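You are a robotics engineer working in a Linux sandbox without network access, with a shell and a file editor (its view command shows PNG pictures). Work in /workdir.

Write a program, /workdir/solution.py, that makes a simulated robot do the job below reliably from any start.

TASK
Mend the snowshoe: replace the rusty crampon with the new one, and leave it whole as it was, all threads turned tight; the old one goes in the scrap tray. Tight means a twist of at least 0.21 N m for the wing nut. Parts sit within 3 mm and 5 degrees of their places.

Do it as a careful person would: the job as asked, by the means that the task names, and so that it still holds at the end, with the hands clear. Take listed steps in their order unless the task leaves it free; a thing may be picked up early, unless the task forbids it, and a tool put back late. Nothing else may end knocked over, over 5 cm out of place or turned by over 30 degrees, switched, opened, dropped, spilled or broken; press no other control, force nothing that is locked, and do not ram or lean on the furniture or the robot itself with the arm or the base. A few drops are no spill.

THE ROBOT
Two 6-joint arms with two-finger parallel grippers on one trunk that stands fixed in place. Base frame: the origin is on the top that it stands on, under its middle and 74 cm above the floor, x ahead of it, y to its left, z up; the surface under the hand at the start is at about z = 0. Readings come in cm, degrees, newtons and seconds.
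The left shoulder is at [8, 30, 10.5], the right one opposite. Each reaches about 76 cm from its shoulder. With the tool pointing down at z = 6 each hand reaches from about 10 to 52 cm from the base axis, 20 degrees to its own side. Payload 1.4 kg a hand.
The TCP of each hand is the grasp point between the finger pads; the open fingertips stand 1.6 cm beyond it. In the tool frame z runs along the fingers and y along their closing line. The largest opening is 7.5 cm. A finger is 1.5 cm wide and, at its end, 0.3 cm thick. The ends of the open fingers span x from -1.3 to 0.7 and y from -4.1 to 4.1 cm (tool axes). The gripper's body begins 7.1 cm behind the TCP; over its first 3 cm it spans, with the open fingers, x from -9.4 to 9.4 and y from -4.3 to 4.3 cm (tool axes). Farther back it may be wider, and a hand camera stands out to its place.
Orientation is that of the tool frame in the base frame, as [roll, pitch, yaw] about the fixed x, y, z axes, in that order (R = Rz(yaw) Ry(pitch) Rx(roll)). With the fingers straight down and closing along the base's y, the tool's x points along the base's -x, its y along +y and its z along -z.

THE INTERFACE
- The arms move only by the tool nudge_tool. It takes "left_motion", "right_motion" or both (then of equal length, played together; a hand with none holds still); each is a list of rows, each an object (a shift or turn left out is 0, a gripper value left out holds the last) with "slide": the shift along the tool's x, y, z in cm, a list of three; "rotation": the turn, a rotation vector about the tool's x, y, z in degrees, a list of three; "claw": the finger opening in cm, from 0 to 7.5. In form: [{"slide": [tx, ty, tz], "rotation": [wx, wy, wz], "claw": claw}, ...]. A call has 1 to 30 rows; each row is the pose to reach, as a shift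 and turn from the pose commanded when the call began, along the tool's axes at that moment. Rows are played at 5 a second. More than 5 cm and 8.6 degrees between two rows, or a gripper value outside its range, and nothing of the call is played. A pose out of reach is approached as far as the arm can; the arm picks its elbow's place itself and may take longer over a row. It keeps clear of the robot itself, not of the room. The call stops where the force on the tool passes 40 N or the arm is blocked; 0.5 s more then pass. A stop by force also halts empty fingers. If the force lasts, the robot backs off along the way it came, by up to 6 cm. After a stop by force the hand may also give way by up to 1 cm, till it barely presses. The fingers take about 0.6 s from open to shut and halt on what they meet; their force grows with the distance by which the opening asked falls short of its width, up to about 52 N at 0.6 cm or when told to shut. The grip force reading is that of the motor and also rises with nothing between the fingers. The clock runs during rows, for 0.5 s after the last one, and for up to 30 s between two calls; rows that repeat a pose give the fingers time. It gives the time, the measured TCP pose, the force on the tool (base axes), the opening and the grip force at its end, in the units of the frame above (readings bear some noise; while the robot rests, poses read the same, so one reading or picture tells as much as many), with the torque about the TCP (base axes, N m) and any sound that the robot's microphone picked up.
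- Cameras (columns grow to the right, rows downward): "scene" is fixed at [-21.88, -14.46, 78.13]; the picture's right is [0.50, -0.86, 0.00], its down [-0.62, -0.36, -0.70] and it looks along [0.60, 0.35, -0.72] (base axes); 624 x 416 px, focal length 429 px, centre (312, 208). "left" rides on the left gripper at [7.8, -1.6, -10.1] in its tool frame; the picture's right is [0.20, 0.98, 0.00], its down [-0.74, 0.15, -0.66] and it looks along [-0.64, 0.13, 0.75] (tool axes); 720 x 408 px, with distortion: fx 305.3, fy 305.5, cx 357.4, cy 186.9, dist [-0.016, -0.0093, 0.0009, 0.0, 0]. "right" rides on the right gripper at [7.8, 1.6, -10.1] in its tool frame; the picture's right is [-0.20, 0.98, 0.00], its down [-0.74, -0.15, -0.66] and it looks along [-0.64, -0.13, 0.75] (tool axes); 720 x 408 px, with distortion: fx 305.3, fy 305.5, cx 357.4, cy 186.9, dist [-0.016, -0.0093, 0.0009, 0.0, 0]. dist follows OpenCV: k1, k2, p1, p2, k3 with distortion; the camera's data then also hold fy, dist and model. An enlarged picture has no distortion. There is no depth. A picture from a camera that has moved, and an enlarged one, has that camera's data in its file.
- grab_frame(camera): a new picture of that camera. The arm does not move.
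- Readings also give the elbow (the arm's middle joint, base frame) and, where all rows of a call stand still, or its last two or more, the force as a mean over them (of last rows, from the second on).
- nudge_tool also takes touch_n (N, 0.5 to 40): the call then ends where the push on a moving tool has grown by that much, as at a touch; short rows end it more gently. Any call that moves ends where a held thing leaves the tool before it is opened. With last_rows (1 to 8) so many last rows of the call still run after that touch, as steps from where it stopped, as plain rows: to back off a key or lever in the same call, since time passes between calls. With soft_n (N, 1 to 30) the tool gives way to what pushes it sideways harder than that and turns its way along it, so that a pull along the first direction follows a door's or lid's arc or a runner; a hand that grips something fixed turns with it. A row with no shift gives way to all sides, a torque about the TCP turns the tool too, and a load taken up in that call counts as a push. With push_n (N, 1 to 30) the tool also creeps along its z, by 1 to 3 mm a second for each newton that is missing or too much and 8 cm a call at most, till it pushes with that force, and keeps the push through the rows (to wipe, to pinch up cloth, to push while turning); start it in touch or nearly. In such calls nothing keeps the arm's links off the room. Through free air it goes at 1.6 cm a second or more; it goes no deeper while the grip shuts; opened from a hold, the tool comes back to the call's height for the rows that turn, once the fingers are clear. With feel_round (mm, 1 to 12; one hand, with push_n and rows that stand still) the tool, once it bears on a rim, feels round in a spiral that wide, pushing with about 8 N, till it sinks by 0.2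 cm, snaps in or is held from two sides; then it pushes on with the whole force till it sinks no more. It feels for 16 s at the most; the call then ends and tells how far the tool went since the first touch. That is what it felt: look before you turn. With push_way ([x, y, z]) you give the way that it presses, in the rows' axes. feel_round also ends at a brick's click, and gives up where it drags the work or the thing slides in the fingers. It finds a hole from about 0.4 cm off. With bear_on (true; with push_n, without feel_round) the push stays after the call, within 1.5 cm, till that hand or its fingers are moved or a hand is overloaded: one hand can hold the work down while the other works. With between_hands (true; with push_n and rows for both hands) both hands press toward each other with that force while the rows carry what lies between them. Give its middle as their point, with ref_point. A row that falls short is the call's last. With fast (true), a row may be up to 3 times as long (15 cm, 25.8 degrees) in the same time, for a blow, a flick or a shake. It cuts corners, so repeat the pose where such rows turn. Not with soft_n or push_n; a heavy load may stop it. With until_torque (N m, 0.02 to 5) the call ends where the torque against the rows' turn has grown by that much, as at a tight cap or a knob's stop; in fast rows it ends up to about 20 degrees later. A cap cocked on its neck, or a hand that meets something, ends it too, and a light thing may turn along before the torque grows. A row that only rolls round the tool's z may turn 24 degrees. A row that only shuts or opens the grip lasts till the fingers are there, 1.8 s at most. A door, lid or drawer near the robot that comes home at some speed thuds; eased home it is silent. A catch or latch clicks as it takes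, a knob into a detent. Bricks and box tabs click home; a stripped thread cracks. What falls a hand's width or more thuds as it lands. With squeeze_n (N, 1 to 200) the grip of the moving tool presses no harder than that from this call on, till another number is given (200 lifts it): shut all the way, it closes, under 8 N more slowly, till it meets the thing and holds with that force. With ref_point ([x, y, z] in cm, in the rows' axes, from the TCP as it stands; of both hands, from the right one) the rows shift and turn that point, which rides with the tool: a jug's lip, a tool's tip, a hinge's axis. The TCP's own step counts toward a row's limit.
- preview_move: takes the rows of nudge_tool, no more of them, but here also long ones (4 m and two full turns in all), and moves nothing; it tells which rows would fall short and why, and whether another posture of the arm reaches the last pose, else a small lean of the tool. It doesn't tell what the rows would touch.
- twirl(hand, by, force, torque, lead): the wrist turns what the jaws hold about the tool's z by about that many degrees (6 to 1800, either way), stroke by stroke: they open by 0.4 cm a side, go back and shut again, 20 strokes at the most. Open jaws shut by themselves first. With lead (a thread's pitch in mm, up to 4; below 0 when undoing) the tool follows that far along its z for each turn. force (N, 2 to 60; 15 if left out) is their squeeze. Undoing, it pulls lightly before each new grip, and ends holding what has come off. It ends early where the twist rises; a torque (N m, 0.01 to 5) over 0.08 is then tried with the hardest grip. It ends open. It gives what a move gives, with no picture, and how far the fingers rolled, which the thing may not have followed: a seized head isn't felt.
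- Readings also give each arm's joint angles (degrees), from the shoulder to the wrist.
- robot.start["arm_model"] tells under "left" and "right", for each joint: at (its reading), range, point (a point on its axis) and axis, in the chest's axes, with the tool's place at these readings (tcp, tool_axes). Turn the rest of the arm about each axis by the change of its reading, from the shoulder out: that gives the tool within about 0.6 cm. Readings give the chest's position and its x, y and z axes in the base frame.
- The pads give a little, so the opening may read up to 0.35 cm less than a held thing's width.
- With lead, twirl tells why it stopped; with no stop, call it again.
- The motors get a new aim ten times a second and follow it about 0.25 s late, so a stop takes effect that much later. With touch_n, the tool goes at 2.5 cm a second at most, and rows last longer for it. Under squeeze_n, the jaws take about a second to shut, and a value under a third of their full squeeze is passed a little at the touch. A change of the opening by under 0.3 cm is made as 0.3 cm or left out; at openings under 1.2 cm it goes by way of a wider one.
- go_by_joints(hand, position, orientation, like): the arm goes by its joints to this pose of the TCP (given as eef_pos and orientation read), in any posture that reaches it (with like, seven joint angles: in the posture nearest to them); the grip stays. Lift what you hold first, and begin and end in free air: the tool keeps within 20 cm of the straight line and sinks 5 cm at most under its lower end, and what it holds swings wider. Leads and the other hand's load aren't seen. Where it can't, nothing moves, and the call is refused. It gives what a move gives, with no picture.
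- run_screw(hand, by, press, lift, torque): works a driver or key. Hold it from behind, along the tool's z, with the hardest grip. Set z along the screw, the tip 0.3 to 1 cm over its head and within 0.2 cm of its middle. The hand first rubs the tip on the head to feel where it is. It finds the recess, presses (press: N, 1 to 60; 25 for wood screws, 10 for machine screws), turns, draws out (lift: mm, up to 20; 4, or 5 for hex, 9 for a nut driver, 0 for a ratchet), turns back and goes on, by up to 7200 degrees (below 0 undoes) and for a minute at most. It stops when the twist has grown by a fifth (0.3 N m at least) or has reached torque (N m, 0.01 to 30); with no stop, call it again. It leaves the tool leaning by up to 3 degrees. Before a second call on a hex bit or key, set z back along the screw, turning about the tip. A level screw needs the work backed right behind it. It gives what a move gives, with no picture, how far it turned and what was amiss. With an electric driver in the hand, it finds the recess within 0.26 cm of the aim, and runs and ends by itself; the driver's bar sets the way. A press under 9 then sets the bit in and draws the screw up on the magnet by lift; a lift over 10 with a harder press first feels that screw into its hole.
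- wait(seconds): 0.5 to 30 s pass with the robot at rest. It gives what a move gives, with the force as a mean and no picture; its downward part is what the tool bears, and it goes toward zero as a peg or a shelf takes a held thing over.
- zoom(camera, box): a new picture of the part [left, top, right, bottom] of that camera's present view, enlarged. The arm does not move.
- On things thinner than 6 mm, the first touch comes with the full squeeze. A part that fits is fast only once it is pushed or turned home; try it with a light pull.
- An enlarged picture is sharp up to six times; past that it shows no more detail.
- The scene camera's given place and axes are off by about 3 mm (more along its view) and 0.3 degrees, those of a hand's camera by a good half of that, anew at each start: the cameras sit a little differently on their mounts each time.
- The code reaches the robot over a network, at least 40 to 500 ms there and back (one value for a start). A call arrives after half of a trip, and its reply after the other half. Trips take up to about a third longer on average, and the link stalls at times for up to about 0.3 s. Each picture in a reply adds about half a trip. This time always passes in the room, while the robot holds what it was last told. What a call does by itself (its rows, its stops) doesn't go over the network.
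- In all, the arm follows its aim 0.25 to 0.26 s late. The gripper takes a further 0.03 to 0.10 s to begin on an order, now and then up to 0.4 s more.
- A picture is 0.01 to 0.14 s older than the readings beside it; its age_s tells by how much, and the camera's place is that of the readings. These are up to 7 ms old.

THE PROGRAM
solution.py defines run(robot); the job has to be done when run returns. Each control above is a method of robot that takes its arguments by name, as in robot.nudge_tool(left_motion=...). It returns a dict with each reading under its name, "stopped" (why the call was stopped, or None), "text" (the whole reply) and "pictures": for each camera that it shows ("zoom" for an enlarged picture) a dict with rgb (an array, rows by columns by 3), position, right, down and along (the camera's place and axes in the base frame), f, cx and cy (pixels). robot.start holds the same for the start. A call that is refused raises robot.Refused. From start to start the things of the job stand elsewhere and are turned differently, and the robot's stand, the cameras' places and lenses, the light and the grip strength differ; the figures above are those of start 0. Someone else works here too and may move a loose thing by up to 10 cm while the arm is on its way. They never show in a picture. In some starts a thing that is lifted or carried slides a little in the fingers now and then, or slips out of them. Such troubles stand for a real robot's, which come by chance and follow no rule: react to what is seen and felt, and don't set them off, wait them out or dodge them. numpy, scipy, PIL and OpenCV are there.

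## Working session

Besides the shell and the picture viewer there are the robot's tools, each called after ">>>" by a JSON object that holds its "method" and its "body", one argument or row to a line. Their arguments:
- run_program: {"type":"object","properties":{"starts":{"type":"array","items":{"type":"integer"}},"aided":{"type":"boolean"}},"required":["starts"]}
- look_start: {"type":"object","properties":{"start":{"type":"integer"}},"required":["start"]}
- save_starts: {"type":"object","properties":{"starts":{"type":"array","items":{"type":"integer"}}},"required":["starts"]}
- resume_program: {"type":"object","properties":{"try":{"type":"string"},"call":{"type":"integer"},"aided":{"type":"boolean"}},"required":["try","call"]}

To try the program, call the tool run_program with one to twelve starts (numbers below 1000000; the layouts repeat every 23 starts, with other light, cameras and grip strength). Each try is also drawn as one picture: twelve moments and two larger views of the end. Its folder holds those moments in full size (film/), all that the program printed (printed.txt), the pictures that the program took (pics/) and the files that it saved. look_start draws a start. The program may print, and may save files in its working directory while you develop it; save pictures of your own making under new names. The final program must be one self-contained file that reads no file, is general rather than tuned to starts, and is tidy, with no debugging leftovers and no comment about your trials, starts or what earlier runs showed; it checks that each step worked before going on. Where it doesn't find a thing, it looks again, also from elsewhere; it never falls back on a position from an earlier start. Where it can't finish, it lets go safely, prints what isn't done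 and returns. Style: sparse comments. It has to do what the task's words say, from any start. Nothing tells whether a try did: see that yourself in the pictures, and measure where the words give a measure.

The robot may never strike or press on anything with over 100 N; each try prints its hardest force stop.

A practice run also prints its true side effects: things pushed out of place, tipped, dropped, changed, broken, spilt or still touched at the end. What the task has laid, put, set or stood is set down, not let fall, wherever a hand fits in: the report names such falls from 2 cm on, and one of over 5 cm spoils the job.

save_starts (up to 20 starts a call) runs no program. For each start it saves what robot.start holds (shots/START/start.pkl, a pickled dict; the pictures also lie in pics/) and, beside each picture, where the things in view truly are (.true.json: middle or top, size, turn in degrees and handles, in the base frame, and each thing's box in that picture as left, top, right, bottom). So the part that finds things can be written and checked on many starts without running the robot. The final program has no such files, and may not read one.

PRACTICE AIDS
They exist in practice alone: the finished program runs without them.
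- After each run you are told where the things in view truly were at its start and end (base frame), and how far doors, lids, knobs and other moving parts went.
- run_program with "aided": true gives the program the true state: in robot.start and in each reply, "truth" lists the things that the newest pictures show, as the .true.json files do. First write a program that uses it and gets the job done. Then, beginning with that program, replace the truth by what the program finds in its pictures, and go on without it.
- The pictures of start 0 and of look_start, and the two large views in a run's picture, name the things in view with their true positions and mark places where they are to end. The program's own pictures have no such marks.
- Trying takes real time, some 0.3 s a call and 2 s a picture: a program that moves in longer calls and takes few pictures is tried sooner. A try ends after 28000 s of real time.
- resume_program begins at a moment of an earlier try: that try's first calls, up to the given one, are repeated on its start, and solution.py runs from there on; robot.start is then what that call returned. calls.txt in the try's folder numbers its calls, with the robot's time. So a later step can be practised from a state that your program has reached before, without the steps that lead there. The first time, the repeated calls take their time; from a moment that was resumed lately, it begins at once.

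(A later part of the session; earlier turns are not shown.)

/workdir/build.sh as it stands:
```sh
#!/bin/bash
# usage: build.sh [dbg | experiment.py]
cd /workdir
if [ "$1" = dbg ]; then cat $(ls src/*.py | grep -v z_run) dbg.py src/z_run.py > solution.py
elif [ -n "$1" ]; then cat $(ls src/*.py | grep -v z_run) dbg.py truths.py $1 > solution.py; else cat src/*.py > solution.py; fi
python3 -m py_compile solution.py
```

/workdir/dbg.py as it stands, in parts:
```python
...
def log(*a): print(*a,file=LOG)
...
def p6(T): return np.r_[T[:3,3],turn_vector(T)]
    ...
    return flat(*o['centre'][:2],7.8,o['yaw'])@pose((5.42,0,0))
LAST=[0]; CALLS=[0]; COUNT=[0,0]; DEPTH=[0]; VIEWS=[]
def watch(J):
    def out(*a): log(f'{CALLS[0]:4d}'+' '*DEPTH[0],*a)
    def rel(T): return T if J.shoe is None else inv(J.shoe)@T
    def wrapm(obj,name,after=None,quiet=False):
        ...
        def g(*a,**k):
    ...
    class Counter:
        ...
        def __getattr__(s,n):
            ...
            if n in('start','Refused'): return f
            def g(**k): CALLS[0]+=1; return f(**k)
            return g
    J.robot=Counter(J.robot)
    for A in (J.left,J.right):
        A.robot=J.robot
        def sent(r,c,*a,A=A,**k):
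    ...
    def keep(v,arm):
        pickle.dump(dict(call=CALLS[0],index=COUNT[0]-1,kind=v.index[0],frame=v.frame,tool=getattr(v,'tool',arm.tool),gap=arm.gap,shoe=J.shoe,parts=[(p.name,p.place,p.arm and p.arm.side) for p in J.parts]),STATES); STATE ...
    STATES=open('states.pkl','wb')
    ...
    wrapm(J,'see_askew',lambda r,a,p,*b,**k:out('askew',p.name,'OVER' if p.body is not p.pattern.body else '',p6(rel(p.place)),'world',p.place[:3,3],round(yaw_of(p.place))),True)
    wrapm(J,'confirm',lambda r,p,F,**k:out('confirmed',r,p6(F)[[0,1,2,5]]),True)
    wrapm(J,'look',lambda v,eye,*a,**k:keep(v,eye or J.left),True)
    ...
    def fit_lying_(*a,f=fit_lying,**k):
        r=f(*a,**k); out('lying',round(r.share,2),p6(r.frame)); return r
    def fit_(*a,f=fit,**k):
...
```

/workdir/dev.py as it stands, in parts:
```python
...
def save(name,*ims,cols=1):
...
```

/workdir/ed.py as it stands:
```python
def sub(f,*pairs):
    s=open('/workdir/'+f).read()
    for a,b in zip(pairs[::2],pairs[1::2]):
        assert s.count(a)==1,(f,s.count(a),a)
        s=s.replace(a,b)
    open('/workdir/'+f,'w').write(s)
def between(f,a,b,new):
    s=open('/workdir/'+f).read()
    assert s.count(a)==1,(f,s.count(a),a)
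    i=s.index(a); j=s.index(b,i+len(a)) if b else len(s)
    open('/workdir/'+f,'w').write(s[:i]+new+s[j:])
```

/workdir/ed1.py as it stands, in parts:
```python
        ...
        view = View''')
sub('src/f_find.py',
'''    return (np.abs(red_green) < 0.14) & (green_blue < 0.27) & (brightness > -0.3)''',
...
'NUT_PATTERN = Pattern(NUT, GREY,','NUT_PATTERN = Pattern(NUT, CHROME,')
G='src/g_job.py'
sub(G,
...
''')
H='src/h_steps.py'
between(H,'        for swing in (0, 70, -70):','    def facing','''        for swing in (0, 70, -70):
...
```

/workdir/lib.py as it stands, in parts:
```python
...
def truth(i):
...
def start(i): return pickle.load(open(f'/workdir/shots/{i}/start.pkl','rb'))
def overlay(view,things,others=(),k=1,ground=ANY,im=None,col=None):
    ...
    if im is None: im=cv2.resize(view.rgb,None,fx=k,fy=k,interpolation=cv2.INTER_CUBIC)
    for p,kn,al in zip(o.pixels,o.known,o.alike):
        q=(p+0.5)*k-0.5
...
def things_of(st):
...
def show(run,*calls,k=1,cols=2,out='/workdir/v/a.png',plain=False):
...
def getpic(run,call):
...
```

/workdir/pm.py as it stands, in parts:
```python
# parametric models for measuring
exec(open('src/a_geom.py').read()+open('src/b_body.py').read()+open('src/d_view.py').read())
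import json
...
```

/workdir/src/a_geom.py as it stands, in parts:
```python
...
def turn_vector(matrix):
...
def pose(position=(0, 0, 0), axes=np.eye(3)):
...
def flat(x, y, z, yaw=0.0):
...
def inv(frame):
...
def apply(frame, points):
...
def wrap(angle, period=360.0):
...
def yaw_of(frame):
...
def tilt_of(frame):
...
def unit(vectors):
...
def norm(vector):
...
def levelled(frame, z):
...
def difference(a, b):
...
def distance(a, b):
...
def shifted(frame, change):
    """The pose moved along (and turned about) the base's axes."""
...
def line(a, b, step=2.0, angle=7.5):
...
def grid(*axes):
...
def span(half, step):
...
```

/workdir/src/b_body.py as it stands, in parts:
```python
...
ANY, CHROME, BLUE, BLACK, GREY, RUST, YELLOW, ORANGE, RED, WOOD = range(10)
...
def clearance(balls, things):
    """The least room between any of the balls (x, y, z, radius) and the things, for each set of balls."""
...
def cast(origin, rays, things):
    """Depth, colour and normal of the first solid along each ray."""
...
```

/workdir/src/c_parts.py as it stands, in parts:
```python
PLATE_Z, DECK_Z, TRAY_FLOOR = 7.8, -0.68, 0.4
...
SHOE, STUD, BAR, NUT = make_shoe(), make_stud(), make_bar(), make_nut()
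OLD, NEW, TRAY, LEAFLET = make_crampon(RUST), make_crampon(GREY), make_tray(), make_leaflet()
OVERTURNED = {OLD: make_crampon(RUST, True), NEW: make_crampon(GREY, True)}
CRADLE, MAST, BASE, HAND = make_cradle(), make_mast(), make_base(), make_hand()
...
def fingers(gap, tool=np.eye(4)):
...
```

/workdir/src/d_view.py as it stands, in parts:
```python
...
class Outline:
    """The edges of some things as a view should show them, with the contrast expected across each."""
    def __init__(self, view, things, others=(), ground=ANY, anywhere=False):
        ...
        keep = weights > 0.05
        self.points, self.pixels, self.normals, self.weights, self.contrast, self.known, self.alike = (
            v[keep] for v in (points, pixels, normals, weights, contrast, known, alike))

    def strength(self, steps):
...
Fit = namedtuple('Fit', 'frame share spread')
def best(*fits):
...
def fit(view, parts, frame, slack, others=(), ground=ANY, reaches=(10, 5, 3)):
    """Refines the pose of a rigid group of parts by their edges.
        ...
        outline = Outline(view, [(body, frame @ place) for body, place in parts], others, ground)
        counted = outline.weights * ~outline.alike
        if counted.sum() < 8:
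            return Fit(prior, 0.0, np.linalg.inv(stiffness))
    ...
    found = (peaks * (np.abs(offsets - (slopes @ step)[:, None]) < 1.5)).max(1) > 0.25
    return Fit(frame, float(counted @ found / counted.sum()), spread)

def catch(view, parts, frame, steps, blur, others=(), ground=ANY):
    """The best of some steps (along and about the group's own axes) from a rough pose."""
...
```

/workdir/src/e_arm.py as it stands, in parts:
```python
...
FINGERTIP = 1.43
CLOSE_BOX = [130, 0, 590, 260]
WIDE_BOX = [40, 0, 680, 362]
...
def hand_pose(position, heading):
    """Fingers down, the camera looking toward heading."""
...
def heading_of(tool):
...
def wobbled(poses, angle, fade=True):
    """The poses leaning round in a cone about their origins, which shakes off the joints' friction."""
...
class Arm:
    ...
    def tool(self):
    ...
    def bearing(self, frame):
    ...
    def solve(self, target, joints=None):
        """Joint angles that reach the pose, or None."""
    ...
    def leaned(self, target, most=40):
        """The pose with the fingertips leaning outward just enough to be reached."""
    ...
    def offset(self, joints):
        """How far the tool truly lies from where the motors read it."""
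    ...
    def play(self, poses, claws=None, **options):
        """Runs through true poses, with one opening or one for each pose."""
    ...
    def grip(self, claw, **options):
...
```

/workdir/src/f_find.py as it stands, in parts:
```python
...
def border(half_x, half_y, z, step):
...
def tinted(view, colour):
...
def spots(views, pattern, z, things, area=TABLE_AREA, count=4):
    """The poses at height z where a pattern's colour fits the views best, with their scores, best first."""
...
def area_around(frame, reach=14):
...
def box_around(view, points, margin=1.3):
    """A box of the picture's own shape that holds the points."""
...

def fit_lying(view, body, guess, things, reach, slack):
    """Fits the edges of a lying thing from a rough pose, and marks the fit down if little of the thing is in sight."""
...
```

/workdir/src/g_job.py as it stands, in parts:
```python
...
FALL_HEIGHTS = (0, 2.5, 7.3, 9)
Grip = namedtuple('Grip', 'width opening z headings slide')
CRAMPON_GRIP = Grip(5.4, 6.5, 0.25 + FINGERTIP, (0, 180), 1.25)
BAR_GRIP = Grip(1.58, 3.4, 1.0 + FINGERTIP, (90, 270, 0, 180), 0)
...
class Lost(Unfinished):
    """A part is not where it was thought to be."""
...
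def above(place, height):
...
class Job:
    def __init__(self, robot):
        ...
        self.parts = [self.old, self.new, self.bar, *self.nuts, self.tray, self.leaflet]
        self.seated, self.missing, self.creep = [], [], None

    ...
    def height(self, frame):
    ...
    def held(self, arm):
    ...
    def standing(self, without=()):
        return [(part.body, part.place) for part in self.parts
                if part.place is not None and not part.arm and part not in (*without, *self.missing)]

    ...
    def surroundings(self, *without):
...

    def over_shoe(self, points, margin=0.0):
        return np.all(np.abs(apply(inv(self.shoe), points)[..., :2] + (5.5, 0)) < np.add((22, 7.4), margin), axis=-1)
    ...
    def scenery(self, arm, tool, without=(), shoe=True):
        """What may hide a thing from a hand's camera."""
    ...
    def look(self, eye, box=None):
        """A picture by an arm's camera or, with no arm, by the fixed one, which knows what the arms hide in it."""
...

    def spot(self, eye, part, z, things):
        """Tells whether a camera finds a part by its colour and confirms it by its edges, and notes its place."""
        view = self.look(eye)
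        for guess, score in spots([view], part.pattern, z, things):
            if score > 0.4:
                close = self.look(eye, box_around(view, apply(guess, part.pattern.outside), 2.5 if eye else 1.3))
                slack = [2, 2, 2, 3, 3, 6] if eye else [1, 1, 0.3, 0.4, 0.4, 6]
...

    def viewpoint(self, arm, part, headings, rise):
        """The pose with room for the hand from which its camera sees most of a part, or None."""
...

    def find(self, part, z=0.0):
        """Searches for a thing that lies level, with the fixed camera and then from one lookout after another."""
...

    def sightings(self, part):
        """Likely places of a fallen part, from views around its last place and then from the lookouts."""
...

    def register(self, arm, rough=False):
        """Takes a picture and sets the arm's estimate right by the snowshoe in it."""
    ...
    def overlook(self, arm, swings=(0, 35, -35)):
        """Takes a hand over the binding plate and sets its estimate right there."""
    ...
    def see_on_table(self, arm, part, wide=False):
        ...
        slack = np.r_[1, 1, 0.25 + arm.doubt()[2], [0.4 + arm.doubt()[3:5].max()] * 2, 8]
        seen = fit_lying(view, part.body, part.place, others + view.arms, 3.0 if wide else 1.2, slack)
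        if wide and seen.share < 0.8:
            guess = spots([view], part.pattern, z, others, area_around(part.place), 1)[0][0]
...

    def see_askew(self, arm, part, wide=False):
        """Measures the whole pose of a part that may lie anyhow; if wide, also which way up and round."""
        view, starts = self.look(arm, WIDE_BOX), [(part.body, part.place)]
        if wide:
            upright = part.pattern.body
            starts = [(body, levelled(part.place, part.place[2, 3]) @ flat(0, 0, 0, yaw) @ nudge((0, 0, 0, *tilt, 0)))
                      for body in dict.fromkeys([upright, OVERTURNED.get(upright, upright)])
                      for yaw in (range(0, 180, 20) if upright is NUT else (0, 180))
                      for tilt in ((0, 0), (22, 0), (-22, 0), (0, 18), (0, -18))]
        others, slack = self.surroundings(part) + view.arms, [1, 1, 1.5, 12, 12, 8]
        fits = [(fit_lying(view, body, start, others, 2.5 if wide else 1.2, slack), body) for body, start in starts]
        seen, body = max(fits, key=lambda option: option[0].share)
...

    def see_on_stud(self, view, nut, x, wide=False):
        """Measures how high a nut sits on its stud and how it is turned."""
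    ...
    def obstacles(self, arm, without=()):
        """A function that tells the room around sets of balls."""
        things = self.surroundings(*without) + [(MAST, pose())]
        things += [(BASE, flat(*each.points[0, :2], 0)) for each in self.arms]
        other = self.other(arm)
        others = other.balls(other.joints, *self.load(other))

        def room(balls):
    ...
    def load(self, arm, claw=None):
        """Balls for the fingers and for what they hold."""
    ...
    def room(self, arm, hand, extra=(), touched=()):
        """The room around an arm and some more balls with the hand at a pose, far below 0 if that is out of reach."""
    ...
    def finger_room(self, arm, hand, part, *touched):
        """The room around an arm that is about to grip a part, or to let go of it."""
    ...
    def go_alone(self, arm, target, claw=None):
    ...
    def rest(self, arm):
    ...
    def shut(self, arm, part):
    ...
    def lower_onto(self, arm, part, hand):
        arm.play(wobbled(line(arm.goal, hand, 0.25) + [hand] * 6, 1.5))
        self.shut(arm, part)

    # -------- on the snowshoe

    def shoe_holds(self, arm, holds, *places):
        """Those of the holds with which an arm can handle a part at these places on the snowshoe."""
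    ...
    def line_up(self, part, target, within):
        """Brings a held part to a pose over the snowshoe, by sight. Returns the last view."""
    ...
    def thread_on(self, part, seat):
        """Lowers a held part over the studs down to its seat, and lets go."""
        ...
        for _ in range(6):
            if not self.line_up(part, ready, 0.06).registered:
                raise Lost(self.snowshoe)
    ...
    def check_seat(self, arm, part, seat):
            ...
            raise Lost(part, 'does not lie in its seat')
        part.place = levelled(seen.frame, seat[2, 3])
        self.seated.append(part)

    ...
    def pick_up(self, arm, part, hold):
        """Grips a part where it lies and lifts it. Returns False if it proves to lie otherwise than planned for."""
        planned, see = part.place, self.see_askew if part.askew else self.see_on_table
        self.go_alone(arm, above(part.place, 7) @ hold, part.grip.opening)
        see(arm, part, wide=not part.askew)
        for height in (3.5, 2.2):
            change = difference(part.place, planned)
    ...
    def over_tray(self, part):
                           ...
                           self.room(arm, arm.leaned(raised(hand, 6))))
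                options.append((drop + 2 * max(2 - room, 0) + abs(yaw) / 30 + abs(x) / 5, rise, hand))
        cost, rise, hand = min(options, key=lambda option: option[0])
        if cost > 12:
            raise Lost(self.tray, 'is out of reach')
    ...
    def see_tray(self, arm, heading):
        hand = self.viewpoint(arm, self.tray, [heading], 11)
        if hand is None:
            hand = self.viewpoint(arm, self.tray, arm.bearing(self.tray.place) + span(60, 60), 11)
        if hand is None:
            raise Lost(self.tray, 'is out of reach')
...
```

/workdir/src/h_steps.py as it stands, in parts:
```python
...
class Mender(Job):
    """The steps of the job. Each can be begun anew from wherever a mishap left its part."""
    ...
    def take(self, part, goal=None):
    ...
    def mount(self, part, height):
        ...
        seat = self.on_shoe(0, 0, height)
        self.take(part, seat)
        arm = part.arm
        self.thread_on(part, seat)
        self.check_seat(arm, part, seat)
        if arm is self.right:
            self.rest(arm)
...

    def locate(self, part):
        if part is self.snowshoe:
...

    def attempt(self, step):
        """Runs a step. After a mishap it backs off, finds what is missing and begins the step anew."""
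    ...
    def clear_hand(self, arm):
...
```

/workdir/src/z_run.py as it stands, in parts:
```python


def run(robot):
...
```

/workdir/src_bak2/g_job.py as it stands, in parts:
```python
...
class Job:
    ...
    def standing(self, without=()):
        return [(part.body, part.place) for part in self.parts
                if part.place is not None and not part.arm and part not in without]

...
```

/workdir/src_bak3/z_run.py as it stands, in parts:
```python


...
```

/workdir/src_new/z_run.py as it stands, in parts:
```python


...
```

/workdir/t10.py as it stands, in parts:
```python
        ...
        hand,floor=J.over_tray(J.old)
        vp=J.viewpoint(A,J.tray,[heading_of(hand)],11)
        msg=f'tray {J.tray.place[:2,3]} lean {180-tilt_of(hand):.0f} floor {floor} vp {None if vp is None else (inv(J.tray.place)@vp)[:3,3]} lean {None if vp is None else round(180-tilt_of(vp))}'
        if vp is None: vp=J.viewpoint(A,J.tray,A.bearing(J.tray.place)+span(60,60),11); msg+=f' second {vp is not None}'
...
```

```bash
cd /workdir && python3 slides.py 017 021 023 025 026 | cut -c1-150; grep -H "left the fingers" runs/0{17,21,23,25,26}*/log.txt | awk '!s[$1]++' | cut -c1-120
```

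```text
/017_start19 228 rusty crampon 0.87 [0.02, 0.0, 0.49, 0.45, 0.38, 0.02] ['lift', 'travel']
s/017_start2 203 wing nut 0.87 [0.09, 0.02, 0.31, 0.48, 0.31, -0.71] ['twist', 'lift', 'travel', 'line_up']
/017_start22 212 wing nut 0.83 [-0.17, -0.0, -0.28, 0.24, -0.82, -0.36] ['twist', 'lift', 'travel', 'line_up']
021_start243 241 rusty crampon 0.81 [0.14, 0.0, 0.31, 0.42, 1.78, 0.04] ['lift', 'travel']
021_start249 255 rusty crampon 0.89 [0.14, -0.01, 1.05, -0.49, 1.73, -0.03] ['lift', 'travel']
021_start249 287 new crampon UNSEEN 0.23 ['lift', 'travel', 'lift', 'lift', 'travel', 'line_up']
021_start249 291 new crampon UNSEEN 0.24 ['lift', 'travel', 'lift', 'lift', 'travel', 'line_up']
021_start249 295 new crampon UNSEEN 0.23 ['lift', 'travel', 'lift', 'lift', 'travel', 'line_up']
021_start249 299 new crampon UNSEEN 0.22 ['lift', 'travel', 'lift', 'lift', 'travel', 'line_up']
021_start249 301 new crampon UNSEEN 0.21 ['lift', 'travel', 'lift', 'lift', 'travel', 'line_up']
023_start257 287 new crampon 0.87 [0.23, 0.0, 0.67, -0.54, -1.22, 0.1] ['lift', 'travel', 'travel', 'line_up']
023_start272 198 wing nut 0.92 [0.12, -0.01, 0.36, -0.48, -0.1, -0.17] ['twist']
023_start272 208 wing nut 0.89 [0.06, 0.01, 0.32, 0.24, -0.79, -0.2] ['twist']
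026_start276 316 new crampon 0.95 [0.03, -0.02, 0.5, -0.46, -1.09, 0.07] ['lift', 'travel', 'travel', 'line_up']
026_start278 190 wing nut 0.94 [0.02, 0.01, -0.41, -0.27, -0.57, -0.34] ['twist']
runs/023_start261/log.txt: 260     !! travel Lost('the rusty crampon left the fingers')
runs/023_start266/log.txt: 291    !! travel Lost('the new crampon left the fingers')
runs/023_start272/log.txt: 276     !! travel Lost('the rusty crampon left the fingers')
runs/026_start276/log.txt: 319    !! line_up Lost('the new crampon left the fingers')
```

```bash
cd /workdir && python3 - <<'EOF'
from lib import *
ims=[]
for c in (325,331,333):
    v=getpic('026_start276',c)
    ims+= [cv2.resize(x,(540,306)) for x in (v.rgb,np.dstack([255*tinted(v,CHROME),255*tinted(v,GREY),255*tinted(v,GREY)]).astype(np.uint8))]
v=getpic('026_start276',371)
ims+= [cv2.resize(x,(540,306)) for x in (v.rgb,np.dstack([255*tinted(v,CHROME),255*tinted(v,GREY),255*tinted(v,GREY)]).astype(np.uint8))]
save('/workdir/v/a.png',*ims,cols=2)
for i in range(23):
    t=truth(i); print(i,[(o['centre'][:2],o['yaw']) for o in t['leaflet']],[k for k in t if k not in('leaflet','crampon','clamp bar','wing nut','rusty crampon','snowshoe','scrap tray','scrap')])
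EOF
```

```text
0 [([56.2, -0.8], -131.0), ([73.3, -23.8], 45.0)] []
1 [([56.8, 26.6], -80.0)] []
2 [([61.6, 26.5], -92.0)] []
3 [([60.3, 29.8], -84.0)] []
4 [([57.2, 25.6], -94.0)] []
5 [([58.6, 30.8], -80.0)] []
6 [([44.6, -18.1], -128.0)] []
7 [([55.4, 0.9], -147.0), ([73.3, -23.8], 45.0)] ['long tube']
8 [([59.2, 5.0], -136.0), ([69.7, -20.2], 45.0)] ['long tube']
9 [([47.4, -8.7], -141.0), ([73.3, -23.8], 45.0)] ['long tube']
10 [([50.5, -7.2], -137.0), ([66.2, -30.9], 45.0)] ['long tube']
11 [([55.6, 27.6], -85.0)] []
12 [([69.7, -27.3], 45.0), ([58.0, 0.9], -130.0)] ['long tube']
13 [([46.6, -3.2], -121.0), ([73.3, -16.7], 45.0)] ['long tube']
14 [([58.9, 7.0], -103.0)] []
15 [([56.3, -1.1], -149.0), ([73.3, -23.8], 45.0)] []
16 [([61.8, 25.2], -91.0)] []
17 [([53.8, -6.4], -139.0), ([73.3, -23.8], 45.0)] []
18 [([57.2, 12.1], -83.0)] []
19 [([44.3, -3.6], -125.0), ([73.3, -16.7], 45.0)] ['long tube']
20 [([66.2, -30.9], 45.0), ([51.1, -5.0], -146.0)] ['long tube']
21 [([56.2, 19.8], -100.0)] []
22 [([59.1, 27.2], -88.0)] []
```

View /workdir/v/a.png

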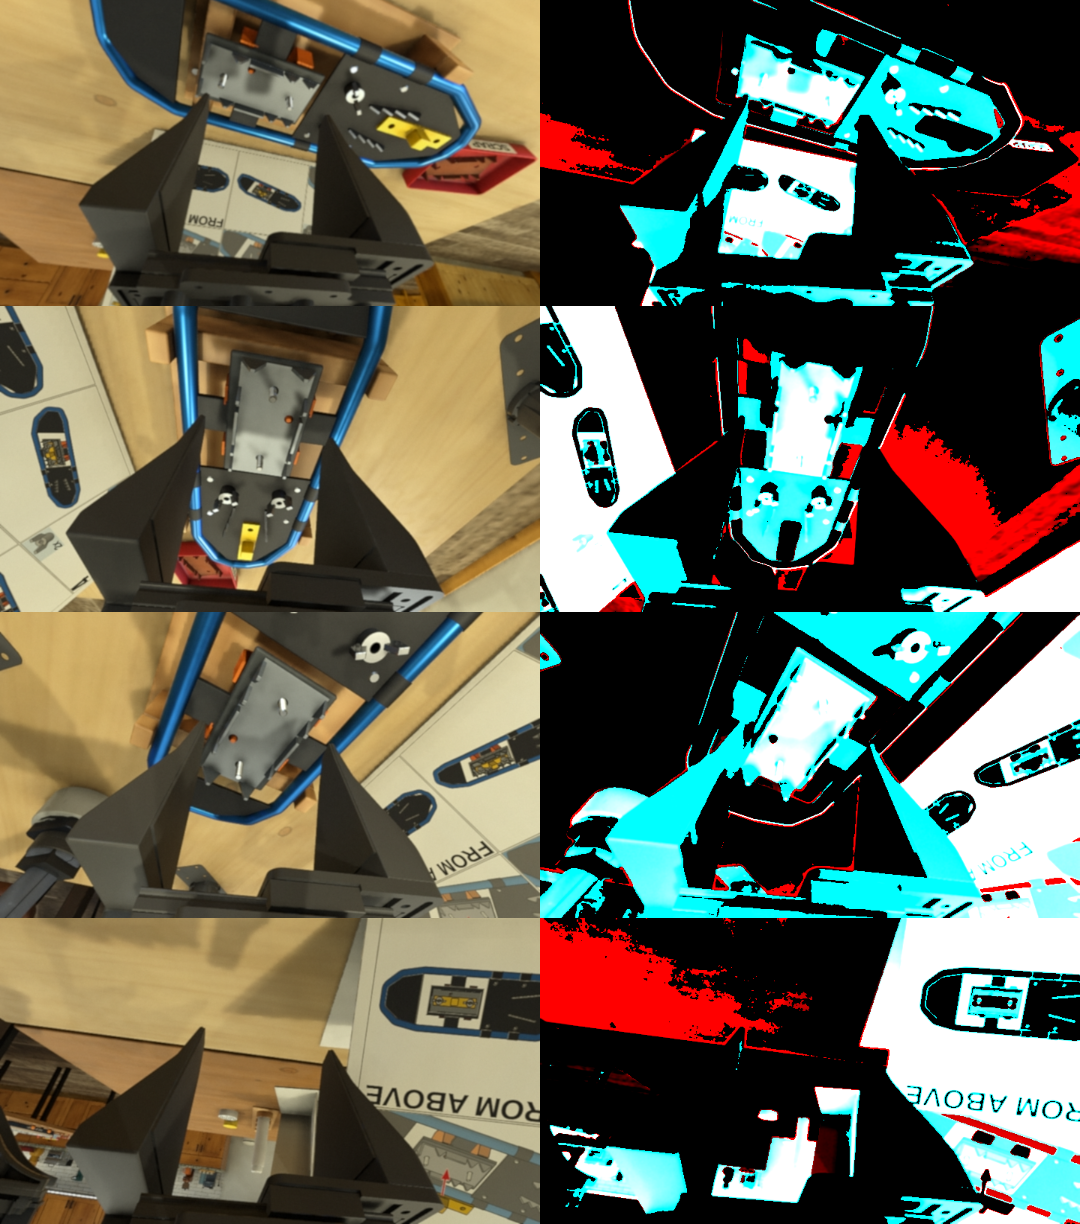

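```bash
cd /workdir && cat > t31.py <<'EOF'
from lib import *
run='026_start276'
ims=[]
for c in (264,270,280):
    v=getpic(run,c); st=v.st; th=[t for t in things_of(st) if t[0] is not TRAY]+fingers(st['gap'],v.tool)
    F=flat(65.5,34.5,0,57.5)
    o=Outline(v,[(TRAY,F)],th,WOOD); w=Outline(v,[(TRAY,F)],[],WOOD,anywhere=True)
    print(c,o.weights.sum()/w.weights.sum(),(o.weights*~o.alike).sum()/(w.weights*~w.alike).sum())
    ims.append(cv2.resize(overlay(v,[(TRAY,F)],th),(540,306)))
v=getpic(run,24); ims.append(cv2.resize(v.rgb,(540,306)))
save('/workdir/v/a.png',*ims,cols=2)
EOF
python3 t31.py
```

```text
264 0.3275892619100492 0.34881450700354655
270 0.6241900949382516 0.6525949139956299
280 0.26774910521758893 0.26542758153336227
```

View /workdir/v/a.png

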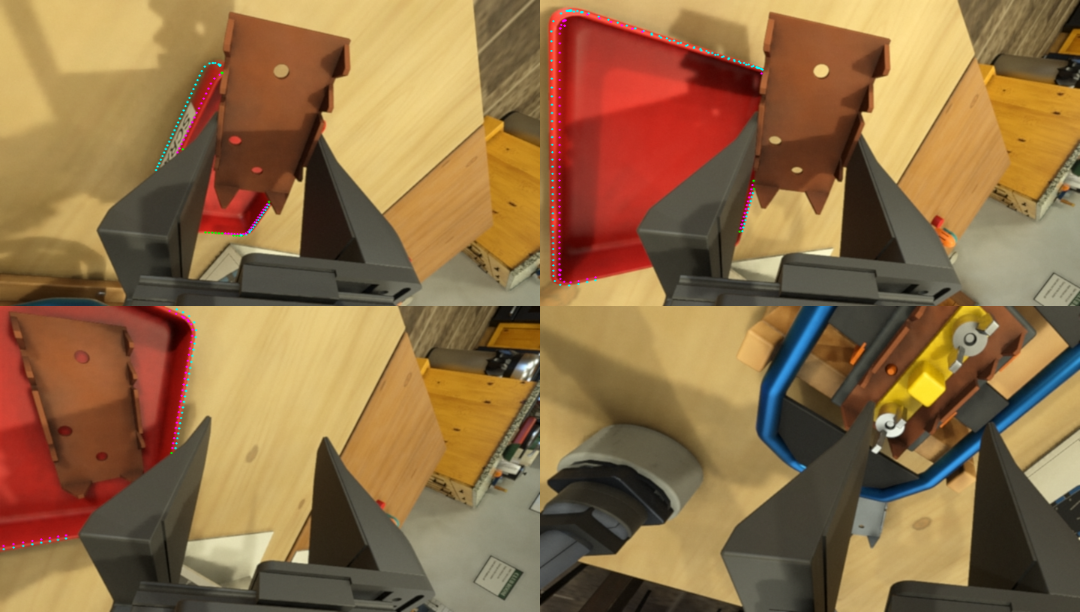

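```bash
cd /workdir && python3 - <<'EOF'
from ed import *
between('src/f_find.py','def fit_lying(',None,'''def fit_lying(view, body, guess, things, reach, slack, sight=0.45, ground=WOOD):
    """Fits the edges of a lying thing from a rough pose. Marks the fit down if less than sight of them can show."""
    alone, pixel = [(body, pose())], distance(guess, view.frame) / view.f
    step = max(3 * pixel, reach / 10)
    steps = grid(span(reach, step), span(reach, step), [0], [0], [0], span(9, 3))
    guess = catch(view, alone, guess, steps, step / pixel, things, ground)
    seen = fit(view, alone, guess, slack, things, ground, (12, 8, 5, 3))
    if body is NEW:
        seen = best(seen, fit(view, alone, seen.frame @ flat(0, 0, 0, 180), slack, things, ground, (8, 5, 3)))
    shown = Outline(view, [(body, seen.frame)], things, ground).telling.sum()
    whole = Outline(view, [(body, seen.frame)], anywhere=True).telling.sum()
    return seen._replace(share=seen.share * min(1, shown / max(sight * whole, 1)))
''')
sub('src/d_view.py',
"""        self.points, self.pixels, self.normals, self.weights, self.contrast, self.known, self.alike = (
            v[keep] for v in (points, pixels, normals, weights, contrast, known, alike))
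""","""        self.points, self.pixels, self.normals, self.weights, self.contrast, self.known, self.telling = (
            v[keep] for v in (points, pixels, normals, weights, contrast, known, weights * ~alike))
""",
"""        counted = outline.weights * ~outline.alike
        if counted.sum() < 8:""","""        if outline.telling.sum() < 8:""",
"float(counted @ found / counted.sum())","float(outline.telling @ found / outline.telling.sum())")
sub('lib.py','zip(o.pixels,o.known,o.alike)','zip(o.pixels,o.known,o.telling==0)')
EOF
cat > t32.py <<'EOF'
from lib import *
run='026_start276'
for c,G in ((331,flat(31.5,11,7.3,45)),(333,flat(31.5,11,7.3,45)),(371,flat(44.5,-20,0,144))):
    v=getpic(run,c); st=v.st; F=fingers(st['gap'],v.tool); S=st['shoe']
    th=[t for t in things_of(st) if t[0] is not NEW]
    for name,others,ground in (('bare',F,ANY),('full',F+th,WOOD)):
        res=[]; t0=time.time()
        for body in (NEW,OVERTURNED[NEW]):
            for yaw in ((0,) if body is NEW else (0,180)):
                for tilt in ((0,0),(22,0),(-22,0),(0,18),(0,-18)):
                    r=fit_lying(v,body,G@flat(0,0,0,yaw)@nudge((0,0,0,*tilt,0)),others,2.5,[1,1,1.5,12,12,8],0.75,ground)
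                    T=inv(S)@r.frame
                    res.append((round(r.share,2),'U' if body is NEW else 'O',T[:3,3].round(1).tolist(),round(tilt_of(T)),round(yaw_of(T))))
        print(c,name,round(time.time()-t0,1),sorted(res,reverse=True)[:5])
EOF
python3 t32.py
```

```text
331 bare 4.8 [(0.75, 'U', [1.0, -0.2, 1.0], 4, -2), (0.75, 'U', [1.0, -0.2, 1.0], 4, -2), (0.75, 'O', [0.4, -0.0, -1.3], 6, -1), (0.74, 'O', [1.1, -0.4, -0.5], 7, -179), (0.74, 'O', [0.2, -0.1, -0.2], 20, -1)]
331 full 4.2 [(0.6, 'U', [0.1, 0.3, -0.9], 10, 1), (0.56, 'U', [0.1, -0.3, -0.2], 5, 1), (0.54, 'O', [0.4, -0.3, -0.7], 13, 180), (0.52, 'O', [-0.8, -0.2, -0.9], 8, -2), (0.5, 'O', [0.6, -0.4, -0.5], 4, 1)]
333 bare 5.9 [(0.79, 'U', [0.1, 0.1, -0.2], 1, -2), (0.78, 'U', [0.1, 0.1, -0.3], 1, -2), (0.72, 'O', [0.1, 0.2, -0.8], 7, -1), (0.7, 'O', [-0.6, -0.4, 0.1], 5, -2), (0.69, 'O', [-0.3, 0.7, -0.9], 26, 0)]
333 full 4.4 [(np.float64(0.68), 'U', [0.1, 0.0, -0.2], 1, -2), (np.float64(0.67), 'U', [0.1, 0.0, -0.2], 1, -2), (np.float64(0.67), 'U', [0.1, 0.0, -0.2], 1, -2), (0.67, 'O', [0.3, 0.2, -1.5], 2, 177), (0.67, 'O', [-0.1, -0.1, -0.4], 1, -2)]
371 bare 3.9 [(0.67, 'U', [9.2, 33.0, -9.8], 19, -88), (0.67, 'O', [8.9, 34.0, -11.7], 16, 92), (0.63, 'U', [9.0, 34.8, -10.7], 16, 92), (0.61, 'O', [9.8, 30.4, -8.1], 11, -87), (0.6, 'O', [9.2, 34.4, -10.1], 15, 95)]
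371 full 2.9 [(np.float64(0.78), 'O', [10.0, 29.2, -7.5], 11, 93), (np.float64(0.78), 'O', [9.9, 29.5, -8.1], 13, 93), (np.float64(0.73), 'O', [10.2, 28.7, -6.9], 13, -87), (np.float64(0.73), 'O', [9.8, 30.6, -8.2], 12, -87), (np.float64(0.72), 'O', [9.9, 30.2, -7.8], 13, -87)]
```

```bash
cd /workdir && cp -r src src_bak4 && python3 - <<'EOF'
from ed import *
# ---- finding
open('/workdir/src/f_find.py','a').write('''

def fit_views(views, body, frame):
    """Fits the whole pose of a thing to views from several sides, each of which tells little of its depth."""
    for stage, size in enumerate((1.2, 0.5, 0.2)):
        slack, sums = size * np.array([1, 1, 1, 10, 10, 7]), np.zeros((6, 7))
        fits = [fit(view, [(body, pose())], frame, slack, view.arms, reaches=(24 * size, 6, 3)[stage > 1:]) if stage else
                fit_lying(view, body, frame, view.arms, 2.0, slack, ground=ANY) for view in views]
        for view, seen in zip(views, fits):
            ray, away = unit(apply(inv(frame), view.frame[:3, 3])), inv(frame) @ seen.frame
            weights = np.diag(np.repeat([1.0, 0.1], 3))
            weights[:3, :3] -= 0.95 * np.outer(ray, ray)
            sums += (seen.share + 0.01) ** 4 * weights @ np.c_[np.eye(6), np.r_[away[:3, 3], turn_vector(away)]]
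        frame = frame @ nudge(np.linalg.solve(sums[:, :6], sums[:, 6]))
    return Fit(frame, np.mean([seen.share for seen in fits]), None)
''')
sub('src/f_find.py',
"""    if body is NEW:
        seen = best(seen, fit(view, alone, seen.frame @ flat(0, 0, 0, 180), slack, things, ground, (8, 5, 3)))
""","""    if body is NEW and ground == WOOD:
        seen = best(seen, fit(view, alone, seen.frame @ flat(0, 0, 0, 180), slack, things, ground, (8, 5, 3)))
""")
sub('src/g_job.py',
"CRAMPON_GRIP = Grip(5.4, 6.5, 0.25 + FINGERTIP","CRAMPON_GRIP = Grip(5.4, 6.5, 0.12 + FINGERTIP",
"self.seated, self.missing, self.creep = [], [], None","self.seated, self.missing, self.creep = [], [], None",
"not part.arm and part not in (*without, *self.missing)]","not part.arm and part not in without]",
"""        for guess, score in spots([view], part.pattern, z, things):
            if score > 0.4:
""","""        for guess, score in spots([view], part.pattern, z, things, count=6):
            if score > 0.4 and self.may_lie(part, guess):
""",
'''    def spot(self, eye, part, z, things):''','''    def may_lie(self, part, place):
        """Tells whether a place is clear of the robot and the leaflet, and on the snowshoe if it is off the table."""
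        if part is self.snowshoe:
            return True
        middle = np.array([[*place[:2, 3], place[2, 3] + 1, 1]])
        on_top, fixed = self.height(place) > -3, self.fixtures() + [thing for thing in self.standing() if thing[0] is LEAFLET]
        return clearance(middle, fixed) > 0 and self.over_shoe(place[:3, 3], 2 if on_top else -2) == on_top

    def spot(self, eye, part, z, things):''',
'''    def over_shoe(self, points''','''    def fixtures(self):
        return [(MAST, pose())] + [(BASE, flat(*arm.points[0, :2], 0)) for arm in self.arms]

    def over_shoe(self, points''',
"""        things = self.surroundings(*without) + [(MAST, pose())]
        things += [(BASE, flat(*each.points[0, :2], 0)) for each in self.arms]
        other = self.other(arm)
""","""        things, other = self.surroundings(*without) + self.fixtures(), self.other(arm)
""",
"""        seen = fit_lying(view, part.body, part.place, others + view.arms, 3.0 if wide else 1.2, slack)
""","""        seen = fit_lying(view, part.body, part.place, others + view.arms, 3.0 if wide else 1.2, slack, 0.25)
""",
"""        arm.play(wobbled(line(arm.goal, hand, 0.25) + [hand] * 6, 1.5))
        self.shut(arm, part)
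""","""        arm.play(wobbled(line(arm.goal, hand, 0.25) + [hand] * 6, 1.5))
        if arm.tool[2, 3] > hand[2, 3] + 0.15:
            arm.command = arm.read
            arm.play(wobbled([hand] * 10, 1.0))
        self.shut(arm, part)
""",
"""            if not self.line_up(part, ready, 0.06).registered:""","""            if not self.line_up(part, ready, 0.06 if part in self.nuts else 0.1).registered:""",
"""        planned, see = part.place, self.see_askew if part.askew else self.see_on_table
        self.go_alone(arm, above(part.place, 7) @ hold, part.grip.opening)
        see(arm, part, wide=not part.askew)
""","""        planned, see = part.place, self.see_askew if part.askew else self.see_on_table
        self.go_alone(arm, above(part.place, 7) @ hold, part.grip.opening)
        see(arm, part, wide=True)
""")
between('src/g_job.py','    def viewpoint(','    def find(','''    def viewpoint(self, arm, part, heading, rise):
        """The pose near a heading, with room for the hand, from which its camera sees most of a part; or None."""
        rim = apply(part.place, border(*part.size[:2] / 2, part.size[2], 1))
        options = grid(span(80, 40), (0, 5, 10), span(12, 6), (rise, rise + 4))
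        costs = np.abs(options[:, 0]) / 250 + 0.015 * np.linalg.norm(options[:, 1:], axis=1)
        worth, chosen = -np.inf, None
        for cost, (swing, back, side, up) in zip(np.sort(costs), options[np.argsort(costs)]):
            if worth > 0.8 - cost:
                break
            hand = arm.leaned(flat(*part.place[:3, 3], heading + swing) @ hand_pose((-back, side, up), 0))
            eye = hand @ arm.mount
            local = apply(inv(eye), rim)
            depth = cast(eye[:3, 3], unit(rim - eye[:3, 3]), self.scenery(arm, hand, [part]))[0]
            inside = np.all(np.abs(local[:, :2]) < local[:, 2:] * (0.95, 0.52), axis=1)
            seen = np.mean(inside & (depth > np.linalg.norm(local, axis=1)))
            if seen - cost > worth and self.room(arm, hand, self.load(arm)) > 2:
                worth, chosen = seen - cost, hand
        return chosen

''')
between('src/g_job.py','    def sightings(','    def register(','''    def sightings(self, part, last):
        """The likeliest places of a part that fell at a pose."""
        pattern = part.pattern._replace(colour=CHROME) if part is self.new else part.pattern
        views = [self.look(None)]
        views.append(self.look(None, box_around(views[0], apply(levelled(last, 4), border(15, 15, 0, 15)), 1)))
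        near = [(arm, arm.leaned(flat(*last[:2, 3], 18, arm.bearing(last) + swing) @ hand_pose((-4, 0, 0), 0)))
                for arm in self.arms for swing in (0, 70, -70)]
        for arm, hand in [(arm, hand) for arm, hand in near if self.room(arm, hand) > 2][:3]:
            self.go_alone(arm, hand, 7)
            views.append(self.look(arm))
        found, places = [], []
        for z in FALL_HEIGHTS:
            found += spots(views, pattern, z, self.surroundings(), area_around(last, 18))
        for place, score in sorted(found, key=lambda hit: -hit[1]):
            if score > 0.35 and self.may_lie(part, place) and all(distance(place, other) > 3 for other in places):
                places.append(place)
        return places[:3]

    def close_views(self, part):
        """Enlarged pictures of a part from up to three sides."""
        for arm in self.arms:
            hands = [self.viewpoint(arm, part, arm.bearing(part.place) + swing, 7) for swing in (-70, 0, 70)]
            views, rim = [], apply(part.place, border(*part.size[:2] / 2 + 1.5, 1, 1))
            for hand in (hand for hand in hands if hand is not None):
                if not arm.registered:
                    self.overlook(arm)
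                self.go_alone(arm, hand, 7)
                if self.over_shoe(part.place[:3, 3], 5):
                    self.register(arm)
                views.append(self.look(arm, box_around(self.look(arm), rim, 1)))
            if views:
                return views
        return []

    def confirm(self, part, place):
        """Tells whether a part is seen near a place, and notes how it lies there."""
        part.place, upright = place, part.pattern.body
        views = self.close_views(part)
        fits = [(fit_views(views, body, levelled(place, place[2, 3]) @ flat(0, 0, 0, yaw) @ nudge((0, 0, 0, *tilt, 0))), body)
                for body in dict.fromkeys([upright, OVERTURNED.get(upright, upright)]) if views
                for yaw in (range(0, 180, 30) if upright is NUT else (0, 180))
                for tilt in ((0, 0), (22, 0), (-22, 0), (0, 18), (0, -18))]
        seen, body = max(fits, key=lambda option: option[0].share, default=(Fit(place, 0, None), None))
        if seen.share < 0.6 or distance(seen.frame, place) > 5:
            part.place = None
            return False
        part.body, part.askew = body, tilt_of(seen.frame) > 5 or seen.frame[2, 3] > 1.2
        part.place = seen.frame if part.askew else levelled(seen.frame, 0)
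        return True

    def find_fallen(self, part, last):
        """Tells whether a part that fell or was knocked at a pose is found near it, lying anyhow."""
        if part in self.seated:
            self.seated.remove(part)
        return (not part.askew and self.confirm(part, last)
                or any(self.confirm(part, place) for place in self.sightings(part, last)))

''')
between('src/g_job.py','    def see_askew(','    def see_on_stud(','''    def see_askew(self, arm, part, wide=False):
        """Refines the whole pose of a part that may lie anyhow."""
        if self.over_shoe(part.place[:3, 3], 5):
            self.register(arm)
        view = self.look(arm, WIDE_BOX if wide else CLOSE_BOX)
        seen = fit_lying(view, part.body, part.place, view.arms, 1.0, [0.3, 0.3, 0.2, 2, 2, 3], 0.25, ANY)
        if seen.share < 0.55:
            raise Lost(part)
        part.place = seen.frame

''')
sub('src/g_job.py',
"""        hand = self.viewpoint(arm, self.tray, [heading], 11)
        if hand is None:
            hand = self.viewpoint(arm, self.tray, arm.bearing(self.tray.place) + span(60, 60), 11)
""","""        hand = self.viewpoint(arm, self.tray, heading, 11)
""")
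between('src/h_steps.py','    def locate(','    def attempt(','''    def locate_snowshoe(self):
        riders = [(rider, inv(self.shoe) @ rider.place) for rider in self.parts if self.on_top(rider)]
        self.left.registered = self.right.registered = False
        self.find(self.snowshoe, PLATE_Z)
        for rider, place in riders:
            rider.place = self.shoe @ place
        self.overlook(self.left)

    def locate(self, part):
        last, fallen = part.place, part.askew or self.on_top(part)
        if part is not self.snowshoe:
            part.place = None
        try:
            for arm in self.arms:
                self.rest(arm)
            if part is self.snowshoe:
                self.locate_snowshoe()
            elif not (fallen and self.find_fallen(part, last)):
                self.find(part)
                part.askew = False
        finally:
            part.place = last if part.place is None else part.place

''')
sub('src/h_steps.py',
"""        self.take(part, seat)
        arm = part.arm
        self.thread_on(part, seat)
        self.check_seat(arm, part, seat)
""","""        arm, miss = self.left, difference(part.place, seat)
        if part.arm or norm(miss[:3]) > 0.3 or norm(miss[3:]) > 3:
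            self.take(part, seat)
            arm = part.arm
            self.thread_on(part, seat)
        else:
            self.overlook(arm)
        self.check_seat(arm, part, seat)
""")
sub('src/g_job.py',"""        part.place = levelled(seen.frame, seat[2, 3])
        self.seated.append(part)""","""        part.place, part.askew = levelled(seen.frame, seat[2, 3]), False
        self.seated.append(part)""")
sub('dbg.py',
"""    wrapm(J,'confirm',lambda r,p,F,**k:out('confirmed',r,p6(F)[[0,1,2,5]]),True)""",
"""    wrapm(J,'confirm',lambda r,p,F,**k:out('confirmed',r,p6(F)[[0,1,2,5]],*(('OVER' if p.body is not p.pattern.body else 'up',p.askew,p6(rel(p.place)),'world',apply(p.place,(0,0,1.05)),round(yaw_of(p.place))) if r else ()),'truly',TRUTH.get(p.name.replace('new ',''))),True)
    wrapm(J,'close_views',lambda r,p,**k:out('close views',p.name,[v.index[1] for v in r]),True)""",
"""            def g(**k): CALLS[0]+=1; return f(**k)""",
"""            def g(**k):
                CALLS[0]+=1; r=f(**k)
                for o in r.get('truth') or []:
                    if 'centre' in o: TRUTH[o['name']]=(o['centre'],o['yaw'])
                return r""",
"LAST=[0];","TRUTH={}; QUIET=[0]; LAST=[0];",
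"""        r=f(*a,**k); out('lying',round(r.share,2),p6(r.frame)); return r""",
"""        r=f(*a,**k); QUIET[0] or out('lying',round(r.share,2),p6(r.frame)); return r
    def fit_views_(v,b,F,f=fit_views):
        QUIET[0]=1; r=f(v,b,F); QUIET[0]=0
        if r.share>0.5: out('hypothesis',round(r.share,2),'OVER' if b in OVERTURNED.values() else 'up',p6(rel(r.frame)))
        return r
    g['fit_views']=fit_views_""",
"gap=arm.gap,shoe=J.shoe,","gap=arm.gap,truth=dict(TRUTH),shoe=J.shoe,")
EOF
cat > exp_drop.py <<'EOF'

TRIES=12
def run(robot):
    job=Mender(robot); rng=np.random.default_rng(int(robot.start['pictures']['scene']['rgb'].sum())%100000)
    left={job.old:2,job.new:3}
    for A in job.arms:
        def send(c,claws=None,A=A,f=A.send,**k):
            p=job.held(A)
            if p in left and left[p] and claws is None and len(c)>1 and not k.get('squeeze_n'):
                hit=np.flatnonzero(rng.random(len(c))<(1/14 if k.get('fast') else 1/110))
                if len(hit):
                    n=hit[0]; left[p]-=1; c=c[:n+2]
                    log(f'{CALLS[0]:4d} DROP',p.name,(inv(job.shoe)@shifted(c[n],A.offset(A.joints))@p.place)[:3,3],'fast' if k.get('fast') else 'slow')
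                    f(c,[None]*n+[6.0]*(len(c)-n),**k); f([A.command]*2,0.0)
                    A.command=A.read
                    return 'dropped'
            return f(c,claws,**k)
        A.send=send
    steps=job.steps()[:6]
    try:
        while steps:
            job.attempt(steps[0][1]); steps.pop(0)
        print('Done.',list(left.values()))
    except (Unfinished,robot.Refused) as t: print('Stopped',t,len(steps),list(left.values()))
    for arm in job.arms:
        try: job.clear_hand(arm)
        except (Unfinished,robot.Refused) as t: print('not clear',t)
EOF
sed -i 's/dbg.py truths.py \$1/dbg.py $1/' build.sh; ./build.sh exp_drop.py; python3 t10.py 0 6 13 19 | cut -c1-260 | sed 's/np.float64//g'
```

```text
0 [21.  -9.7] -108 ([('l', 0, 0, 1.25)], 2.4) 0.2
    !! ValueError('setting an array element with a sequence. The requested array has an inhomogeneous shape after 1 dimensions. The detected shape was (3,) + inhomogeneous part.')
6 [ 15.8 -16.1] 55 ([('r', 0, 0, 0.0)], 1.0, [18.0, -18.0], 20, [('l', 0, 0, 0.0), ('l', 0, 0, 1.25)]) 2.6
    !! ValueError('setting an array element with a sequence. The requested array has an inhomogeneous shape after 1 dimensions. The detected shape was (3,) + inhomogeneous part.')
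13 [14.9 -0.4] 72 ([('l', 180, 0, 0.0)], 3.0) 0.2
    !! ValueError('setting an array element with a sequence. The requested array has an inhomogeneous shape after 1 dimensions. The detected shape was (3,) + inhomogeneous part.')
19 [14.9  4.5] -167 ([('l', 0, 0, 0.0)], 2.0) 0.2
    !! ValueError('setting an array element with a sequence. The requested array has an inhomogeneous shape after 1 dimensions. The detected shape was (3,) + inhomogeneous part.')
```

```bash
cd /workdir && python3 - <<'EOF'
from ed import *
sub('t10.py',"vp=J.viewpoint(A,J.tray,[heading_of(hand)],11)","t1=time.time(); vp=J.viewpoint(A,J.tray,heading_of(hand),11); tv=time.time()-t1; rim=apply(J.tray.place,border(8,6,3.2,1)); eye=vp@A.mount; lo=apply(inv(eye),rim); seen=np.mean(np.all(np.abs(lo[:,:2])<lo[:,2:]*(0.95,0.52),axis=1)&(cast(eye[:3,3],unit(rim-eye[:3,3]),J.scenery(A,vp,[J.tray]))[0]>np.linalg.norm(lo,axis=1)))",
"floor {floor} vp","floor {floor} seen {seen:.2f} t {tv:.1f} dh {wrap(heading_of(vp)-heading_of(hand)):.0f} vp")
EOF
python3 t10.py 0 1 6 7 8 10 13 15 19 | grep tray | sed 's/np.float64//g' | cut -c1-200
```

```text
    tray [63.9 35.7] lean 14 floor 0.4 seen 0.34 t 1.4 dh 5 vp [-1.32  5.85 15.  ] lean 40 [(11, (1.0), (15.0), (13.8)), (4, (2.1), (1.6), (11.7))] 7.2
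    tray [22.5 60.8] lean 0 floor 0.4 seen 0.73 t 0.1 dh 0 vp [ 10. -12.  15.] lean 0 [(29, (2.3), (11.1), (13.4)), (6, (2.7), (1.7), (12.5))] 6.0
    tray [56.  32.3] lean 5 floor 0.4 seen 0.71 t 0.6 dh 0 vp [ 10.02 -11.98  15.  ] lean 5 [(23, (2.3), (9.7), (14.4)), (9, (1.1), (13.6), (12.9))] 7.7
    tray [60.7 43.4] lean 20 floor 0.4 seen 0.62 t 1.1 dh -1 vp [  9.96 -12.03  11.  ] lean 14 [(20, (1.0), (23.7), (16.8)), (4, (1.3), (1.0), (8.7))] 6.6
    tray [48.1 50.2] lean 0 floor 0.4 seen 0.75 t 0.3 dh -0 vp [ 10. -12.  15.] lean 9 [(23, (2.3), (9.6), (14.1)), (7, (1.0), (12.9), (12.7))] 7.9
    tray [58.8 28.4] lean 2 floor 0.4 seen 0.62 t 1.4 dh 40 vp [ 8.6  -9.75 11.  ] lean 0 [(15, (2.2), (10.3), (14.2)), (8, (1.1), (12.3), (9.0))] 7.9
    tray [59. 46.] lean 9 floor 2.4 seen 0.32 t 1.5 dh 3 vp [-2.47  5.47 15.  ] lean 33 [(14, (0.9), (17.6), (14.5)), (5, (2.2), (1.4), (11.6))] 7.4
    tray [62.5 40.3] lean 14 floor 0.4 seen 0.46 t 0.8 dh 2 vp [-4.55 -2.08 11.  ] lean 26 [(16, (1.0), (19.6), (14.8)), (4, (2.3), (1.0), (8.8))] 5.5
    tray [62.  44.3] lean 26 floor 0.4 seen 0.55 t 1.1 dh -2 vp [ 6.31 -9.81 11.  ] lean 20 [(17, (1.0), (22.2), (14.4)), (4, (1.3), (1.0), (8.8))] 7.3
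```

```bash
cd /workdir && python3 - <<'EOF'
from ed import *
sub('src/g_job.py',"span(12, 6), (rise, rise + 4))","span(12, 6), (rise, rise + 4, rise + 9))",
"options.append((drop + 2 * max(2 - room, 0)","options.append((2 * drop + 2 * max(2 - room, 0)",
"if cost > 12:","if cost > 16:")
sub('t10.py',"floor {floor} seen","floor {floor} room {J.room(A,hand):.1f} {J.finger_room(A,hand,J.old,J.tray):.1f} seen")
EOF
python3 t10.py 0 7 10 12 13 15 17 19 | grep tray | sed 's/np.float64//g' | cut -c1-200
```

```text
    tray [63.9 35.7] lean 14 floor 0.4 room 3.6 2.7 seen 0.45 t 1.3 dh 2 vp [-4.55 -2.06 11.  ] lean 26 [(13, (1.1), (19.7), (12.6)), (3, (2.3), (0.8), (8.6))] 6.5
    tray [60.7 43.4] lean 20 floor 0.4 room 3.6 3.4 seen 0.62 t 1.3 dh -1 vp [  9.96 -12.03  11.  ] lean 14 [(20, (1.0), (23.7), (16.8)), (4, (1.3), (1.0), (8.7))] 6.6
    tray [58.8 28.4] lean 2 floor 0.4 room 3.6 3.3 seen 0.62 t 1.7 dh 40 vp [ 8.6  -9.75 11.  ] lean 0 [(15, (2.2), (10.3), (14.2)), (8, (1.1), (12.3), (9.0))] 7.9
    tray [60.4 35. ] lean 14 floor 0.4 room 4.1 2.8 seen 0.62 t 1.3 dh 0 vp [14.11 -6.71 15.  ] lean 5 [(18, (2.3), (8.1), (14.6)), (9, (1.1), (14.0), (12.9))] 9.0
    tray [59. 46.] lean 9 floor 0.4 room 1.9 0.8 seen 0.32 t 2.3 dh 3 vp [-2.47  5.47 15.  ] lean 33 [(14, (0.9), (17.6), (14.5)), (5, (2.2), (1.5), (12.0))] 8.1
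    tray [62.5 40.3] lean 14 floor 0.4 room 3.6 2.7 seen 0.46 t 1.2 dh 2 vp [-4.55 -2.08 11.  ] lean 26 [(16, (1.0), (19.6), (14.8)), (4, (2.3), (1.0), (8.8))] 6.3
    tray [55.5 44.7] lean 0 floor 0.4 room 3.6 3.4 seen 0.80 t 0.3 dh 4 vp [-6.14  4.83 20.  ] lean 33 [(16, (1.1), (20.2), (22.4)), (3, (2.3), (1.4), (14.0))] 4.9
    tray [62.  44.3] lean 26 floor 0.4 room 1.7 1.7 seen 0.55 t 1.5 dh -2 vp [ 6.31 -9.81 11.  ] lean 20 [(17, (1.0), (22.2), (14.4)), (4, (1.3), (1.0), (8.8))] 7.9
```

```bash
cd /workdir && ./build.sh exp_drop.py
```

```text
(no output)
```

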